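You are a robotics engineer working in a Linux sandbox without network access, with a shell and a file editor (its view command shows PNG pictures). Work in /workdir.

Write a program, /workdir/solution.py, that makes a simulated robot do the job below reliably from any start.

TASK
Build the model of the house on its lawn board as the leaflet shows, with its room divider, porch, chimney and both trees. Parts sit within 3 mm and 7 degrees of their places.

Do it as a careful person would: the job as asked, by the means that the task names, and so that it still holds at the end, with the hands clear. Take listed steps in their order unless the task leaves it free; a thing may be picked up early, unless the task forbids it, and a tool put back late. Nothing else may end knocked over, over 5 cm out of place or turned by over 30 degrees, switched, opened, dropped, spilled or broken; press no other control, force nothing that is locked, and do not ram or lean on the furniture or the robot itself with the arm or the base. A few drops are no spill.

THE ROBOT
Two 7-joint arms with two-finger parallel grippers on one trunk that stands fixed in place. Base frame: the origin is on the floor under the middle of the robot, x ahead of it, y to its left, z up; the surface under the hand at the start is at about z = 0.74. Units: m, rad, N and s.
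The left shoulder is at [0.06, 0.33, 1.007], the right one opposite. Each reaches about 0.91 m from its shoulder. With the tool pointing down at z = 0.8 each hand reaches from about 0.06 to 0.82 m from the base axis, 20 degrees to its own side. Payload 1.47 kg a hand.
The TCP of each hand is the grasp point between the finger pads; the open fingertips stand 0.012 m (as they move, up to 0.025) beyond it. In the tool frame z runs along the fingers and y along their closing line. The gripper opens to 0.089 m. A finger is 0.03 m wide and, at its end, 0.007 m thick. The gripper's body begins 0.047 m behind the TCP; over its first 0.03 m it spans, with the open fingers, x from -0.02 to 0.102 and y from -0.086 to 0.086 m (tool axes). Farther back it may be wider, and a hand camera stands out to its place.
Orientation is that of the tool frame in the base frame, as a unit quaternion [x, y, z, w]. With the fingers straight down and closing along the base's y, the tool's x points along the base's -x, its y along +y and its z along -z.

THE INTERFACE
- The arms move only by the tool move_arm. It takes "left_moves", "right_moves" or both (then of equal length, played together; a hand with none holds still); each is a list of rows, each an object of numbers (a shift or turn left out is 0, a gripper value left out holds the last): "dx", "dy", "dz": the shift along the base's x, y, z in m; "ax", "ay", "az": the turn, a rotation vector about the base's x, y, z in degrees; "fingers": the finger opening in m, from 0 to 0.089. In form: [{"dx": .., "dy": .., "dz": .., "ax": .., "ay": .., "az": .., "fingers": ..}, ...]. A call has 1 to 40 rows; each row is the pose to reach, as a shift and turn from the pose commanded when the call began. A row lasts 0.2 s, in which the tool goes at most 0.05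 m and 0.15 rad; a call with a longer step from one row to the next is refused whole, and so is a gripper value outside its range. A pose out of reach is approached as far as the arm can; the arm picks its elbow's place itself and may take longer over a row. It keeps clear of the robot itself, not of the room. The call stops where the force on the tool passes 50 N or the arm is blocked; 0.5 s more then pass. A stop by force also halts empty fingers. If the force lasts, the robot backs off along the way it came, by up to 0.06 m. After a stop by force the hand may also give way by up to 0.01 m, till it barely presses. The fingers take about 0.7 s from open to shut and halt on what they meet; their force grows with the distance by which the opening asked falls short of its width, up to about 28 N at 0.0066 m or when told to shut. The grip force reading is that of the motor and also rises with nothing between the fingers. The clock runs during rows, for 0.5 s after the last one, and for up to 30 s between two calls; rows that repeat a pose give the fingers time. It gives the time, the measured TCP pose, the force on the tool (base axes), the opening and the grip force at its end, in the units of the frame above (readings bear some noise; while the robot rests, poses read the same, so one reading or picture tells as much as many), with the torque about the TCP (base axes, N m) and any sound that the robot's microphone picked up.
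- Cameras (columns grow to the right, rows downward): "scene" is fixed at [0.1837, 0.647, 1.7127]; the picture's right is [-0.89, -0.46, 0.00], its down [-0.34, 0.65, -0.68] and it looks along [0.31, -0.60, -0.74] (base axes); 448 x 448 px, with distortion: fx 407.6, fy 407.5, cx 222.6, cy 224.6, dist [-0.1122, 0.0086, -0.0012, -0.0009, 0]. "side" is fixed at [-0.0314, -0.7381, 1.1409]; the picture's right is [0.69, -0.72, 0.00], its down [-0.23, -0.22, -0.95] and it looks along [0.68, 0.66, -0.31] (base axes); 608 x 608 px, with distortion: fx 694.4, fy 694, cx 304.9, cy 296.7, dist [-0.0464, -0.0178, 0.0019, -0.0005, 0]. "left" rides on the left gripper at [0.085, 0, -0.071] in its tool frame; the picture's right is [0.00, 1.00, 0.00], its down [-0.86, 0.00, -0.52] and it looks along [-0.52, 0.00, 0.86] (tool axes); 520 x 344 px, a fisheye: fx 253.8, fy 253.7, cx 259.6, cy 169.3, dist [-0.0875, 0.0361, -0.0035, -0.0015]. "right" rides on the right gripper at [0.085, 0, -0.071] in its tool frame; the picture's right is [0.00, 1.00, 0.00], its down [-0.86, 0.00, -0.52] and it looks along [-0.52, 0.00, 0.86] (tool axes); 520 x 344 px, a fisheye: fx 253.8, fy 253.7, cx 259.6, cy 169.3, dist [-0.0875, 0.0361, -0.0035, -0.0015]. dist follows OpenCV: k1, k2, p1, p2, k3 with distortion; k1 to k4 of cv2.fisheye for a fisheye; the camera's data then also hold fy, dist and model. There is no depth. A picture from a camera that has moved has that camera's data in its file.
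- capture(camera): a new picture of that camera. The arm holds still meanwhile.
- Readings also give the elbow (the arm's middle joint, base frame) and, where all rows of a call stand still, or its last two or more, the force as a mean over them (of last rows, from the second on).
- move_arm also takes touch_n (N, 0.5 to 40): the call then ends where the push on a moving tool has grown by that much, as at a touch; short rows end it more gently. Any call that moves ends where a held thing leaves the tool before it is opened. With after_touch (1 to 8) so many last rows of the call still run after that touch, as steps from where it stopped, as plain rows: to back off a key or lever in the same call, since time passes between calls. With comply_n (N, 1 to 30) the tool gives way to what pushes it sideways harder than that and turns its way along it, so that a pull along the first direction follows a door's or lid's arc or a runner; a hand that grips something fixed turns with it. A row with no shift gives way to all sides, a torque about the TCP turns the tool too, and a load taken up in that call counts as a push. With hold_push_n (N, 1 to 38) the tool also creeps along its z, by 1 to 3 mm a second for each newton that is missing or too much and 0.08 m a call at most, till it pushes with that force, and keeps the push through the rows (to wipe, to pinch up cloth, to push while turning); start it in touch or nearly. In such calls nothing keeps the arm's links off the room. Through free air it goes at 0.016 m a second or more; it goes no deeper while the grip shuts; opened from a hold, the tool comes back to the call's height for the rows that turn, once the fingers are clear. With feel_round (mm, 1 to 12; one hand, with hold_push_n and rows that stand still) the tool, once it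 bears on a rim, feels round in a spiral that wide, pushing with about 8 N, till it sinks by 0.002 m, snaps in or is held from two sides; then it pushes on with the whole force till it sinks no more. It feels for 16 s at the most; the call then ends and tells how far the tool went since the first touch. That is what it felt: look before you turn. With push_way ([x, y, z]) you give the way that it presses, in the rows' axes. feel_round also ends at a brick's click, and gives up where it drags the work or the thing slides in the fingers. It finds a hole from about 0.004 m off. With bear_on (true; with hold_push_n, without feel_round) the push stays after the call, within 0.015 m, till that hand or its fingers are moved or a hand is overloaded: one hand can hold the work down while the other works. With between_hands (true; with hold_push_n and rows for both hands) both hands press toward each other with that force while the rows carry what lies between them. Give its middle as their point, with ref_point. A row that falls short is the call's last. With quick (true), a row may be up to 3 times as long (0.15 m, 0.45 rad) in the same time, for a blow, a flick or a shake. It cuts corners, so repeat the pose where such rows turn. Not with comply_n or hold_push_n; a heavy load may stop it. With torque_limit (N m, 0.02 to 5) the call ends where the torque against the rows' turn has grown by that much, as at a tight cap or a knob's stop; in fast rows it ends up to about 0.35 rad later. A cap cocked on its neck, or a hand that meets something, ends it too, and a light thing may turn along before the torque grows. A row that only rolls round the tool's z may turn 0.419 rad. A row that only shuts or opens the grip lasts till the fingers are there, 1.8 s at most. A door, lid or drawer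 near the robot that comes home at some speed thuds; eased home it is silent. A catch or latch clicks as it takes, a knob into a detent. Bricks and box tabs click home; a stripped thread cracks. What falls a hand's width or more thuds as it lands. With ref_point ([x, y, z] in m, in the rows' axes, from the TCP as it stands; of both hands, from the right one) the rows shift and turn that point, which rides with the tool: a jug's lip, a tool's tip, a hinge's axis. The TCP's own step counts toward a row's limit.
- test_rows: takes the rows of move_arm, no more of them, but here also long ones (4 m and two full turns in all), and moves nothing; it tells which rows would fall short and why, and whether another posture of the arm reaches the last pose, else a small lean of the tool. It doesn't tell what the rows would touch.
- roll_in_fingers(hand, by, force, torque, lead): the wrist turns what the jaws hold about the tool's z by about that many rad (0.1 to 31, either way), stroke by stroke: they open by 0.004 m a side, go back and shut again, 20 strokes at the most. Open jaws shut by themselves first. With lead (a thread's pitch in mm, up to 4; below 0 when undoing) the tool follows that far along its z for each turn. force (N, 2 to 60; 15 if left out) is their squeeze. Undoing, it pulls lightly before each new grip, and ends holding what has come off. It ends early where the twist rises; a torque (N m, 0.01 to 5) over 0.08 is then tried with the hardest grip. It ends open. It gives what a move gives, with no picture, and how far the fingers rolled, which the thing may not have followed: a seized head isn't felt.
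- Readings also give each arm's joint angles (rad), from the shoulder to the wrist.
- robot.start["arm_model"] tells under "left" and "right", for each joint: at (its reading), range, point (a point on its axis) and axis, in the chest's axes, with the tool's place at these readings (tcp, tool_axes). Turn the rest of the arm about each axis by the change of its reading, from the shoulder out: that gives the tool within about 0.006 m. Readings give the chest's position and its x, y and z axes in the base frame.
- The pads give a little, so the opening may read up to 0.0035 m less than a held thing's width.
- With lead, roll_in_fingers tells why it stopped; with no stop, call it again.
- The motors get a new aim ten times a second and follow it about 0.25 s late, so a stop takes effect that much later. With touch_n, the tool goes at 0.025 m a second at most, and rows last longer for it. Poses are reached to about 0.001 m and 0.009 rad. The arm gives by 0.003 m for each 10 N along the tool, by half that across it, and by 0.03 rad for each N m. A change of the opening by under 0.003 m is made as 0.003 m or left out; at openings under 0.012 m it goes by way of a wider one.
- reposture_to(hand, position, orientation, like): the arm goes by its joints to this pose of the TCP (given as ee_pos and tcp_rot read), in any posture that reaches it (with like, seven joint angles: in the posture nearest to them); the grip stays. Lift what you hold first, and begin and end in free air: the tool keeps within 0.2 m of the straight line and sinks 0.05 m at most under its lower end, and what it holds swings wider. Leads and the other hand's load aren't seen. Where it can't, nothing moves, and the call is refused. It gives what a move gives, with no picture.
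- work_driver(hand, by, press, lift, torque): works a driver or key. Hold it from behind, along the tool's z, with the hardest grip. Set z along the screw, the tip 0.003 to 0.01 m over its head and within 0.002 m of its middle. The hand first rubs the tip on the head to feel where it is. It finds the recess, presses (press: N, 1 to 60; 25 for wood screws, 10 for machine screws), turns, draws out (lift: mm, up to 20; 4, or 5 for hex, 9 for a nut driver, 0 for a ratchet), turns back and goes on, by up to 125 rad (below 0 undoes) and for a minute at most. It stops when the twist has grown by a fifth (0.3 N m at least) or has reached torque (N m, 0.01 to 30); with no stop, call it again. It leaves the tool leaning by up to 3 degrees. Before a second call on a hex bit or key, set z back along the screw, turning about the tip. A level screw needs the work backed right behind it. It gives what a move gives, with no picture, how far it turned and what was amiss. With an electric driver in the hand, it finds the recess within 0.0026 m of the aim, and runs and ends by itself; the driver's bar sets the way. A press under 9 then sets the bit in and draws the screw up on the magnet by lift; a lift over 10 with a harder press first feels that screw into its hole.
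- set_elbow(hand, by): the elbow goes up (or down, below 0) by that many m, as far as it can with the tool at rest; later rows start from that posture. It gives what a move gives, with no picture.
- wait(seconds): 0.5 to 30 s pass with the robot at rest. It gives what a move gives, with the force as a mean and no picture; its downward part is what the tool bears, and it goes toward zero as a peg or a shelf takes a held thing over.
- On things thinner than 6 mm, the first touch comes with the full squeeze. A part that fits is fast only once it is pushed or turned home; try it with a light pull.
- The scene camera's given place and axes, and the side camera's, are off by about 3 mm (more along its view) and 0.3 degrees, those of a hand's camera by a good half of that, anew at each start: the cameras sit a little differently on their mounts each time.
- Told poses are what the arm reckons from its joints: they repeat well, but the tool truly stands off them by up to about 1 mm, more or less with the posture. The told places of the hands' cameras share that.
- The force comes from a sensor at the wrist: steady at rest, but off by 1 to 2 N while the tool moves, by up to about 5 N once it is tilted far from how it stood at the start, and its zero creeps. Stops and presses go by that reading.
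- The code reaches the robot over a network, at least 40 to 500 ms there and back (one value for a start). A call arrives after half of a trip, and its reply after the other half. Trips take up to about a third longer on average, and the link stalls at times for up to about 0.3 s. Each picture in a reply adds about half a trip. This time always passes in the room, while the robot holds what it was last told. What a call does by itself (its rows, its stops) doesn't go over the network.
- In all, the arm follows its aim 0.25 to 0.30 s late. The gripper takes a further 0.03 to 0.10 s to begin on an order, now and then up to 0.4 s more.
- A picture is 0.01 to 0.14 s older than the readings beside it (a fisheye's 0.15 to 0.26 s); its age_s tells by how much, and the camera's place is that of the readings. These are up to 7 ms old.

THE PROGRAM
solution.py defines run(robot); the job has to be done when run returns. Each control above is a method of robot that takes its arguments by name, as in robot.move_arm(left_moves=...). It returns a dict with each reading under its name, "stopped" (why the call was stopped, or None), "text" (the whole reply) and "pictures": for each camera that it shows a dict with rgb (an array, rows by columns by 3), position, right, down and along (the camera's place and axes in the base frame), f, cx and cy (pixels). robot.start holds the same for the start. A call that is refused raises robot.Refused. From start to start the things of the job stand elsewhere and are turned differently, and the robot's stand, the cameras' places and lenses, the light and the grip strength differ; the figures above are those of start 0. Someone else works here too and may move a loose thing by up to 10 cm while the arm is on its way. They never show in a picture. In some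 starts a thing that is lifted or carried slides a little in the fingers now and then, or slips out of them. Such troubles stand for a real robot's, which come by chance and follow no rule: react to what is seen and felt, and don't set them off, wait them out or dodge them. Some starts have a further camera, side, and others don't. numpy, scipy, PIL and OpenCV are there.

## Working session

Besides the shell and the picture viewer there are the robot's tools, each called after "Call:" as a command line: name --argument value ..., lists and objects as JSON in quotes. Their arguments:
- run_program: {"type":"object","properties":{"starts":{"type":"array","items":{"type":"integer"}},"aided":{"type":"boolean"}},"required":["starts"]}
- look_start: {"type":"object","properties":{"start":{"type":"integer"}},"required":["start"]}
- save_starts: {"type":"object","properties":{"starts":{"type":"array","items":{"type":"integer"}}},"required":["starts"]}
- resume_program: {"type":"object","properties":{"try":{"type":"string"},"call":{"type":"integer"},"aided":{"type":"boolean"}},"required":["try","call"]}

Start 0 reads:
time_s: 0.0
left_ee_pos: [0.4775, 0.6331, 1.0195]
left_tcp_rot: [0.0, 1.0, 0.0, -0.001]
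left_wrist_force: [0.0, 0.0, 0.0]
left_moment: [0.0, 0.0, 0.0]
left_grip_width: 0.0887
left_grip_force: 0.0
left_joint angles: [-0.414, 0.133, -0.229, 1.735, 0.03, 1.279, 2.491]
left_elbow: [0.137, 0.3771, 1.291]
right_ee_pos: [0.4363, -0.2437, 1.0469]
right_tcp_rot: [0.001, 1.0, 0.0, 0.0]
right_wrist_force: [0.0, 0.0, 0.0]
right_moment: [0.0, 0.0, 0.0]
right_grip_width: 0.0887
right_grip_force: 0.0
right_joint angles: [1.595, -0.761, -0.983, 2.089, -0.611, 1.543, -2.354]
right_elbow: [0.1081, -0.51, 1.2389]
chest position: [0.0001, -0.0, 1.0069]
chest axes: [[1.0, -0.0004, 0.0], [0.0004, 1.0, 0.0], [0.0, 0.0, 1.0]]
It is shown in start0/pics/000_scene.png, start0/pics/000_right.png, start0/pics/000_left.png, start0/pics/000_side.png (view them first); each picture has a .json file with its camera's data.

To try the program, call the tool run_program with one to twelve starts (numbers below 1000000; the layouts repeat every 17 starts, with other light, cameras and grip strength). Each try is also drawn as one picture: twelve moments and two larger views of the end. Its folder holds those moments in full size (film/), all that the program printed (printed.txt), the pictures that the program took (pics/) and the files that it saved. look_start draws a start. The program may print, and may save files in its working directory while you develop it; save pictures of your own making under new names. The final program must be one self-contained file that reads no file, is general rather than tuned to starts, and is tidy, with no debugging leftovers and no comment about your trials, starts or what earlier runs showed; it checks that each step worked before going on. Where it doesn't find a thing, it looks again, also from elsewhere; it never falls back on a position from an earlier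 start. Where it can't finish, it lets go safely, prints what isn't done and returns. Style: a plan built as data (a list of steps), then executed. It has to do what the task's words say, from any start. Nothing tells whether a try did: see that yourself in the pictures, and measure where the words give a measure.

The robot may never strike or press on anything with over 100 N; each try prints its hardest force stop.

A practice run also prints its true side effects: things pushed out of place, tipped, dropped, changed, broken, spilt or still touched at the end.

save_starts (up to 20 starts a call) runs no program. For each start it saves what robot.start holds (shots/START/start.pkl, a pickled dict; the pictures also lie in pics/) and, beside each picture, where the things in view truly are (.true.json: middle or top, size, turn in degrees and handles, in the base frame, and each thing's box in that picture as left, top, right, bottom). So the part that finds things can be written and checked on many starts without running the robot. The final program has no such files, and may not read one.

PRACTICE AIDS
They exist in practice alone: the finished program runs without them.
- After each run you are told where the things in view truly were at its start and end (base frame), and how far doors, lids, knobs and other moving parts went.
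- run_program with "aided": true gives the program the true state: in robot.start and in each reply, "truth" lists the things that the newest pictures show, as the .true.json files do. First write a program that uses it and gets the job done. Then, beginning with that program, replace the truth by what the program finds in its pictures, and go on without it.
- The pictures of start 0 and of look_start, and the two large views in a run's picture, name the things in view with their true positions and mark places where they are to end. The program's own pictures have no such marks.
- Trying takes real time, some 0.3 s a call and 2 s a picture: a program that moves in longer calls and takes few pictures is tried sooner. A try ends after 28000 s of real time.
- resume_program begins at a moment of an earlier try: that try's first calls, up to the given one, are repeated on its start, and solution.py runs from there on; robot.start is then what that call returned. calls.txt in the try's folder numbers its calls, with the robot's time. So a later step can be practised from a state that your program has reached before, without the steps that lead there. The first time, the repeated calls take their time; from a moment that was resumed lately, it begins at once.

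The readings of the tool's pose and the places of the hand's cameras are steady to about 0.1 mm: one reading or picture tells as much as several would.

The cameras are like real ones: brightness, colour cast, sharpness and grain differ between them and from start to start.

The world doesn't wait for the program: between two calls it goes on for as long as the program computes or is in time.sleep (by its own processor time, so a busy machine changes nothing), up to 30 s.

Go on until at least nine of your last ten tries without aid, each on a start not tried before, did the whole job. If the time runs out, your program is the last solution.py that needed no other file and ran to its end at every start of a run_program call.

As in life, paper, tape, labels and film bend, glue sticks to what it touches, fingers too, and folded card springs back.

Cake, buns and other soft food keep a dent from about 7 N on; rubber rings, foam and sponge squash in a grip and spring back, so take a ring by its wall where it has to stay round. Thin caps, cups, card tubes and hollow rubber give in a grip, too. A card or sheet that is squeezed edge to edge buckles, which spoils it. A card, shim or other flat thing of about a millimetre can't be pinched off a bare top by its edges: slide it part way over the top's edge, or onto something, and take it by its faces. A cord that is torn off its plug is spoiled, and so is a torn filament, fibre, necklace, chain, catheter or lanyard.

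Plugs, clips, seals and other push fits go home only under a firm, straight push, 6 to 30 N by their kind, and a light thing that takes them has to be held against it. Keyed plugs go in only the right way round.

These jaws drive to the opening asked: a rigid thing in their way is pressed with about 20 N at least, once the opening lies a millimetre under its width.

```bash
cd /workdir; ls -laR . | head -50; cat start0/pics/*.json; nproc; free -g; python3 -c "import cv2, numpy, scipy, sys; print(cv2.__version__, numpy.__version__, scipy.__version__, sys.version)"; pip list 2>/dev/null
```

```text
.:
total 16
drwxr-xr-x  4 agent agent 4096 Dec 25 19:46 .
drwxr-xr-x 22 root  root  4096 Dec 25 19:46 ..
drwxr-xr-x  2 agent agent 4096 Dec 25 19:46 pics
drwxr-xr-x  3 agent agent 4096 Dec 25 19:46 start0

./pics:
total 8
drwxr-xr-x 2 agent agent 4096 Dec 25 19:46 .
drwxr-xr-x 4 agent agent 4096 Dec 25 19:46 ..

./start0:
total 12
drwxr-xr-x 3 agent agent 4096 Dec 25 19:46 .
drwxr-xr-x 4 agent agent 4096 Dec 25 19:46 ..
drwxr-xr-x 2 agent agent 4096 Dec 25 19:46 pics

./start0/pics:
total 1260
drwxr-xr-x 2 agent agent   4096 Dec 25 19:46 .
drwxr-xr-x 3 agent agent   4096 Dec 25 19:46 ..
-rw-r--r-- 1 agent agent    272 Jan  1  1970 000_left.json
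-rw-r--r-- 1 agent agent 219541 Jan  1  1970 000_left.png
-rw-r--r-- 1 agent agent    272 Jan  1  1970 000_right.json
-rw-r--r-- 1 agent agent 248748 Jan  1  1970 000_right.png
-rw-r--r-- 1 agent agent    277 Jan  1  1970 000_scene.json
-rw-r--r-- 1 agent agent 280747 Jan  1  1970 000_scene.png
-rw-r--r-- 1 agent agent    280 Jan  1  1970 000_side.json
-rw-r--r-- 1 agent agent 509759 Jan  1  1970 000_side.png
{"position": [0.3922, 0.633, 1.0894], "right": [0.0001, 1.0, 0.0006], "down": [0.8564, -0.0003, 0.5163], "along": [0.5163, 0.0005, -0.8564], "f": 253.8, "cx": 259.6, "cy": 169.3, "fy": 253.7, "dist": [-0.0875, 0.0361, -0.0035, -0.0015], "model": "fisheye", "age_s": 0.242}{"position": [0.3506, -0.2436, 1.1165], "right": [0.0011, 1.0, 0.0008], "down": [0.855, -0.0013, 0.5187], "along": [0.5187, 0.0001, -0.855], "f": 253.8, "cx": 259.6, "cy": 169.3, "fy": 253.7, "dist": [-0.0875, 0.0361, -0.0035, -0.0015], "model": "fisheye", "age_s": 0.196}{"position": [0.1837, 0.647, 1.7127], "right": [-0.8868, -0.4622, 0.0], "down": [-0.341, 0.6541, -0.6752], "along": [0.3121, -0.5987, -0.7377], "f": 407.6, "cx": 222.6, "cy": 224.6, "fy": 407.5, "dist": [-0.1122, 0.0086, -0.0012, -0.0009, 0], "model": "radial", "age_s": 0.072}{"position": [-0.0314, -0.7381, 1.1409], "right": [0.6935, -0.7205, 0.0], "down": [-0.2253, -0.2169, -0.9498], "along": [0.6843, 0.6587, -0.3127], "f": 694.4, "cx": 304.9, "cy": 296.7, "fy": 694.0, "dist": [-0.0464, -0.0178, 0.0019, -0.0005, 0], "model": "radial", "age_s": 0.089}2
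               total        used        free      shared  buff/cache   available
Mem:               3           0           3           0           0           3
Swap:              0           0           0
4.12.0 2.3.5 1.16.1 3.13.15 (main, Aug  5 2026, 12:25:43) [GCC 15.3.0]
```

View /workdir/start0/pics/000_scene.png

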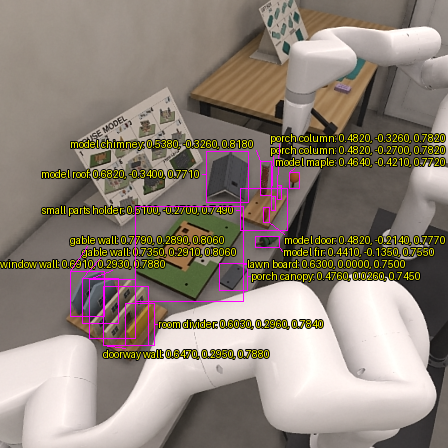

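View /workdir/start0/pics/000_right.png

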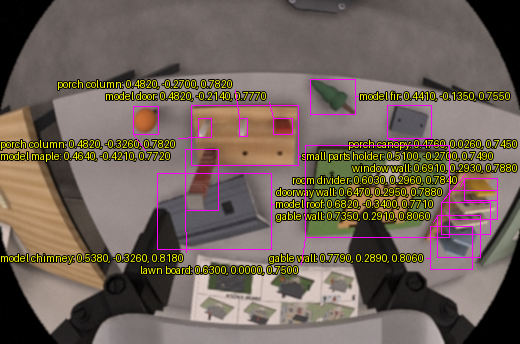

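View /workdir/start0/pics/000_left.png

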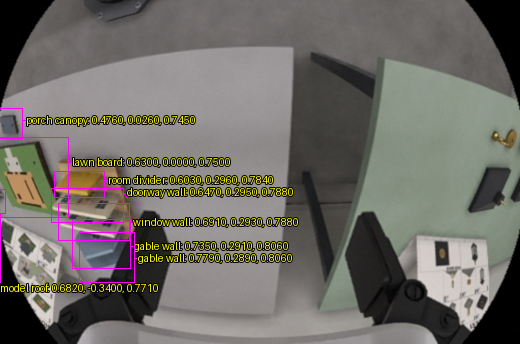

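View /workdir/start0/pics/000_side.png

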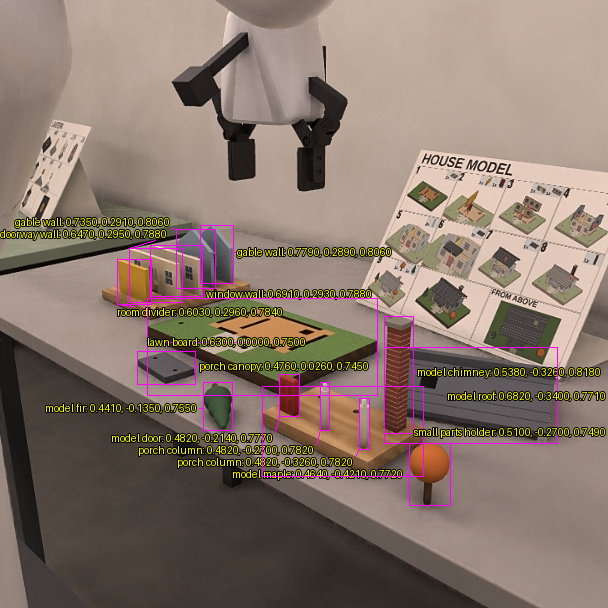

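Call:
save_starts --starts '[0,1,2,3,4,5,6,7,8,9,10,11,12,13,14,15,16]'

```text
shots/0: start.pkl, pics/000_scene.true.json, pics/000_right.true.json, pics/000_left.true.json, pics/000_side.true.json
shots/1: start.pkl, pics/000_scene.true.json, pics/000_right.true.json, pics/000_left.true.json, pics/000_side.true.json
shots/2: start.pkl, pics/000_scene.true.json, pics/000_right.true.json, pics/000_left.true.json, pics/000_side.true.json
shots/3: start.pkl, pics/000_scene.true.json, pics/000_right.true.json, pics/000_left.true.json, pics/000_side.true.json
shots/4: start.pkl, pics/000_scene.true.json, pics/000_right.true.json, pics/000_left.true.json, pics/000_side.true.json
shots/5: start.pkl, pics/000_scene.true.json, pics/000_right.true.json, pics/000_left.true.json, pics/000_side.true.json
shots/6: start.pkl, pics/000_scene.true.json, pics/000_right.true.json, pics/000_left.true.json, pics/000_side.true.json
shots/7: start.pkl, pics/000_scene.true.json, pics/000_right.true.json, pics/000_left.true.json, pics/000_side.true.json
shots/8: start.pkl, pics/000_scene.true.json, pics/000_right.true.json, pics/000_left.true.json, pics/000_side.true.json
shots/9: start.pkl, pics/000_scene.true.json, pics/000_right.true.json, pics/000_left.true.json, pics/000_side.true.json
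shots/10: start.pkl, pics/000_scene.true.json, pics/000_right.true.json, pics/000_left.true.json, pics/000_side.true.json
shots/11: start.pkl, pics/000_scene.true.json, pics/000_right.true.json, pics/000_left.true.json, pics/000_side.true.json
shots/12: start.pkl, pics/000_scene.true.json, pics/000_right.true.json, pics/000_left.true.json, pics/000_side.true.json
shots/13: start.pkl, pics/000_scene.true.json, pics/000_right.true.json, pics/000_left.true.json, pics/000_side.true.json
shots/14: start.pkl, pics/000_scene.true.json, pics/000_right.true.json, pics/000_left.true.json, pics/000_side.true.json
shots/15: start.pkl, pics/000_scene.true.json, pics/000_right.true.json, pics/000_left.true.json, pics/000_side.true.json
shots/16: start.pkl, pics/000_scene.true.json, pics/000_right.true.json, pics/000_left.true.json, pics/000_side.true.json
```

```bash
cd /workdir; ls shots/0 shots/0/pics; cat shots/0/pics/000_scene.true.json; echo; python3 -c "
import pickle
d=pickle.load(open('shots/0/start.pkl','rb'))
for k,v in d.items():
    if k=='pictures':
        for c,p in v.items(): print(c,{a:(b if a!='rgb' else b.shape) for a,b in p.items()})
    else: print(k,repr(v))
"; which gcc g++ cc; python3 -c "import matplotlib" ; python3 -c "import numba"; python3 -c "import sklearn"; python3 -c "import torch"; ls $(python3 -c "import site;print(site.getsitepackages()[0])")
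```

```text
shots/0:
pics
start.pkl

shots/0/pics:
000_left.json
000_left.png
000_left.true.json
000_right.json
000_right.png
000_right.true.json
000_scene.json
000_scene.png
000_scene.true.json
000_side.json
000_side.png
000_side.true.json
{"time_s": 0.0, "things": [{"name": "room divider", "centre": [0.603, 0.296, 0.784], "size": [0.093, 0.008, 0.068], "yaw": -92.0, "tilt": 0, "foot_top_z": [0.75, 0.818], "box": [125, 303, 154, 345]}, {"name": "doorway wall", "centre": [0.647, 0.295, 0.788], "size": [0.153, 0.008, 0.075], "yaw": -92.0, "tilt": 0, "foot_top_z": [0.75, 0.825], "box": [103, 286, 148, 345]}, {"name": "window wall", "centre": [0.691, 0.293, 0.788], "size": [0.153, 0.008, 0.075], "yaw": -92.0, "tilt": 0, "foot_top_z": [0.75, 0.825], "box": [89, 279, 135, 338]}, {"name": "gable wall", "centre": [0.735, 0.291, 0.806], "size": [0.11, 0.008, 0.111], "yaw": -92.0, "tilt": 0, "foot_top_z": [0.75, 0.861], "box": [82, 278, 118, 323]}, {"name": "gable wall", "centre": [0.779, 0.289, 0.806], "size": [0.11, 0.008, 0.111], "yaw": -92.0, "tilt": 0, "foot_top_z": [0.75, 0.861], "box": [70, 271, 104, 316]}, {"name": "model door", "centre": [0.482, -0.214, 0.777], "size": [0.024, 0.008, 0.052], "yaw": -90.0, "tilt": 0, "foot_top_z": [0.75, 0.803], "box": [263, 207, 269, 222]}, {"name": "porch column", "centre": [0.482, -0.27, 0.782], "size": [0.01, 0.01, 0.064], "yaw": -90.0, "tilt": 0, "foot_top_z": [0.75, 0.814], "box": [271, 196, 275, 210]}, {"name": "porch column", "centre": [0.482, -0.326, 0.782], "size": [0.01, 0.01, 0.064], "yaw": -90.0, "tilt": 0, "foot_top_z": [0.75, 0.814], "box": [277, 185, 281, 199]}, {"name": "model fir", "centre": [0.441, -0.135, 0.755], "size": [0.034, 0.034, 0.085], "yaw": -34.0, "tilt": 101, "foot_top_z": [0.728, 0.782], "box": [255, 236,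 279, 247]}, {"name": "model maple", "centre": [0.464, -0.421, 0.772], "size": [0.038, 0.038, 0.063], "yaw": 47.0, "tilt": 0, "foot_top_z": [0.74, 0.803], "box": [289, 172, 299, 188]}, {"name": "model chimney", "centre": [0.538, -0.326, 0.818], "size": [0.022, 0.022, 0.136], "yaw": -90.0, "tilt": 0, "foot_top_z": [0.75, 0.886], "box": [260, 161, 271, 195]}, {"name": "porch canopy", "centre": [0.476, 0.026, 0.745], "size": [0.08, 0.046, 0.01], "yaw": -96.0, "tilt": 0, "foot_top_z": [0.74, 0.75], "box": [219, 263, 247, 290]}, {"name": "model roof", "centre": [0.682, -0.34, 0.771], "size": [0.192, 0.132, 0.063], "yaw": 111.0, "tilt": 0, "foot_top_z": [0.74, 0.803], "box": [206, 151, 248, 202]}, {"name": "small parts holder", "centre": [0.51, -0.27, 0.749], "size": [0.16, 0.1, 0.018], "yaw": -90.0, "tilt": 0, "foot_top_z": [0.74, 0.758], "box": [240, 188, 287, 230]}, {"name": "lawn board", "centre": [0.63, 0.0, 0.75], "size": [0.3, 0.2, 0.02], "yaw": -90.0, "tilt": 0, "foot_top_z": [0.74, 0.76], "box": [135, 206, 243, 301]}]}
stopped None
text 'time_s: 0.0\nleft_ee_pos: [0.4775, 0.6331, 1.0195]\nleft_tcp_rot: [0.0, 1.0, 0.0, -0.001]\nleft_wrist_force: [0.0, 0.0, 0.0]\nleft_moment: [0.0, 0.0, 0.0]\nleft_grip_width: 0.0887\nleft_grip_force: 0.0\nleft_joint angles: [-0.414, 0.133, -0.229, 1.735, 0.03, 1.279, 2.491]\nleft_elbow: [0.137, 0.3771, 1.291]\nright_ee_pos: [0.4363, -0.2437, 1.0469]\nright_tcp_rot: [0.001, 1.0, 0.0, 0.0]\nright_wrist_force: [0.0, 0.0, 0.0]\nright_moment: [0.0, 0.0, 0.0]\nright_grip_width: 0.0887\nright_grip_force: 0.0\nright_joint angles: [1.595, -0.761, -0.983, 2.089, -0.611, 1.543, -2.354]\nright_elbow: [0.1081, -0.51, 1.2389]\nchest position: [0.0001, -0.0, 1.0069]\nchest axes: [[1.0, -0.0004, 0.0], [0.0004, 1.0, 0.0], [0.0, 0.0, 1.0]]'
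time_s 0.0
left_ee_pos [0.4775, 0.6331, 1.0195]
left_tcp_rot [0.0, 1.0, 0.0, -0.001]
left_wrist_force [0.0, 0.0, 0.0]
left_moment [0.0, 0.0, 0.0]
left_grip_width 0.0887
left_grip_force 0.0
left_joint angles [-0.414, 0.133, -0.229, 1.735, 0.03, 1.279, 2.491]
left_elbow [0.137, 0.3771, 1.291]
right_ee_pos [0.4363, -0.2437, 1.0469]
right_tcp_rot [0.001, 1.0, 0.0, 0.0]
right_wrist_force [0.0, 0.0, 0.0]
right_moment [0.0, 0.0, 0.0]
right_grip_width 0.0887
right_grip_force 0.0
right_joint angles [1.595, -0.761, -0.983, 2.089, -0.611, 1.543, -2.354]
right_elbow [0.1081, -0.51, 1.2389]
chest position [0.0001, -0.0, 1.0069]
chest axes [[1.0, -0.0004, 0.0], [0.0004, 1.0, 0.0], [0.0, 0.0, 1.0]]
scene {'position': array([0.1837, 0.647 , 1.7127]), 'right': array([-0.8868, -0.4622,  0.    ]), 'down': array([-0.341 ,  0.6541, -0.6752]), 'along': array([ 0.3121, -0.5987, -0.7377]), 'f': 407.6, 'cx': 222.6, 'cy': 224.6, 'fy': 407.5, 'dist': array([-0.1122,  0.0086, -0.0012, -0.0009,  0.    ]), 'model': 'radial', 'age_s': 0.072, 'rgb': (448, 448, 3)}
right {'position': array([ 0.3506, -0.2436,  1.1165]), 'right': array([1.1e-03, 1.0e+00, 8.0e-04]), 'down': array([ 0.855 , -0.0013,  0.5187]), 'along': array([ 5.187e-01,  1.000e-04, -8.550e-01]), 'f': 253.8, 'cx': 259.6, 'cy': 169.3, 'fy': 253.7, 'dist': array([-0.0875,  0.0361, -0.0035, -0.0015]), 'model': 'fisheye', 'age_s': 0.196, 'rgb': (344, 520, 3)}
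left {'position': array([0.3922, 0.633 , 1.0894]), 'right': array([1.e-04, 1.e+00, 6.e-04]), 'down': array([ 8.564e-01, -3.000e-04,  5.163e-01]), 'along': array([ 5.163e-01,  5.000e-04, -8.564e-01]), 'f': 253.8, 'cx': 259.6, 'cy': 169.3, 'fy': 253.7, 'dist': array([-0.0875,  0.0361, -0.0035, -0.0015]), 'model': 'fisheye', 'age_s': 0.242, 'rgb': (344, 520, 3)}
side {'position': array([-0.0314, -0.7381,  1.1409]), 'right': array([ 0.6935, -0.7205,  0.    ]), 'down': array([-0.2253, -0.2169, -0.9498]), 'along': array([ 0.6843,  0.6587, -0.3127]), 'f': 694.4, 'cx': 304.9, 'cy': 296.7, 'fy': 694.0, 'dist': array([-0.0464, -0.0178,  0.0019, -0.0005,  0.    ]), 'model': 'radial', 'age_s': 0.089, 'rgb': (608, 608, 3)}
arm_model {'left': {'at': [-0.41452, 0.13177, -0.22916, 1.73433, 0.02932, 1.27985, 2.49128], 'range': [[-3.05433, 3.05433], [-2.02458, 2.05949], [-3.05433, 3.05433], [-0.05236, 3.15905], [-3.05433, 3.05433], [-1.65806, 3.10669], [-3.05433, 3.05433]], 'point': [[0.06, 0.33, 0.0], [0.06, 0.33, 0.0], [0.0953, 0.3455, 0.2905], [0.1368, 0.3768, 0.2837], [0.417, 0.5871, 0.2594], [0.417, 0.5871, 0.2594], [0.4773, 0.6332, 0.1623]], 'axis': [[0.0, 0.0, -1.0], [-0.4027, 0.9153, 0.0], [-0.1203, -0.0529, -0.9913], [-0.5983, 0.8007, 0.0299], [-0.762, -0.5802, 0.2877], [-0.6053, 0.796, 0.0018], [0.0019, -0.0009, 1.0]], 'slides': [False, False, False, False, False, False, False], 'tcp': [0.4771, 0.6333, 0.0125], 'tool_axes': [[-1.0, 0.0, 0.0019], [0.0, 1.0, 0.0009], [-0.0019, 0.0009, -1.0]]}, 'right': {'at': [1.59558, -0.76096, -0.98314, 2.08881, -0.61156, 1.54339, -2.35375], 'range': [[-3.05433, 3.05433], [-2.02458, 2.05949], [-3.05433, 3.05433], [-0.05236, 3.15905], [-3.05433, 3.05433], [-1.65806, 3.10669], [-3.05433, 3.05433]], 'point': [[0.06, -0.33, 0.0], [0.06, -0.33, 0.0],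 [0.065, -0.532, 0.2122], [0.1082, -0.5099, 0.2322], [0.3826, -0.2976, 0.2866], [0.3826, -0.2976, 0.2866], [0.4363, -0.2437, 0.1897]], 'axis': [[0.0, 0.0, 1.0], [-0.9997, -0.0248, 0.0], [0.0171, -0.6895, 0.7241], [-0.5692, 0.5887, 0.574], [0.7057, 0.708, -0.0264], [-0.7083, 0.706, 0.0], [0.0006, 0.0007, -1.0]], 'slides': [False, False, False, False, False, False, False], 'tcp': [0.4364, -0.2436, 0.0399], 'tool_axes': [[-1.0, 0.0008, -0.0006], [0.0008, 1.0, 0.0007], [0.0006, 0.0007, -1.0]]}}
OpenGL
PIL
__pycache__
absl
absl_py-2.2.2.dist-info
etils
etils-1.12.0.dist-info
fsspec
fsspec-2024.12.0.dist-info
glfw
glfw-2.10.0.dist-info
importlib_resources
importlib_resources-6.4.4.dist-info
mujoco
mujoco-3.10.0.dist-info
mujoco.libs
numpy
numpy-2.3.5.dist-info
numpy.libs
pillow-12.3.0.dist-info
pillow.libs
pyopengl-3.1.10.dist-info
scipy
scipy-1.16.1.dist-info
scipy.libs
typing_extensions-4.15.0.dist-info
typing_extensions.py
zipp
zipp-3.21.0.dist-infowhich: no gcc in (/usr/local/sbin:/usr/local/bin:/usr/sbin:/usr/bin:/sbin:/bin)
which: no g++ in (/usr/local/sbin:/usr/local/bin:/usr/sbin:/usr/bin:/sbin:/bin)
which: no cc in (/usr/local/sbin:/usr/local/bin:/usr/sbin:/usr/bin:/sbin:/bin)
Traceback (most recent call last):
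  File "<string>", line 1, in <module>
    import matplotlib
ModuleNotFoundError: No module named 'matplotlib'
Traceback (most recent call last):
  File "<string>", line 1, in <module>
    import numba
ModuleNotFoundError: No module named 'numba'
Traceback (most recent call last):
  File "<string>", line 1, in <module>
    import sklearn
ModuleNotFoundError: No module named 'sklearn'
Traceback (most recent call last):
  File "<string>", line 1, in <module>
    import torch
ModuleNotFoundError: No module named 'torch'
```

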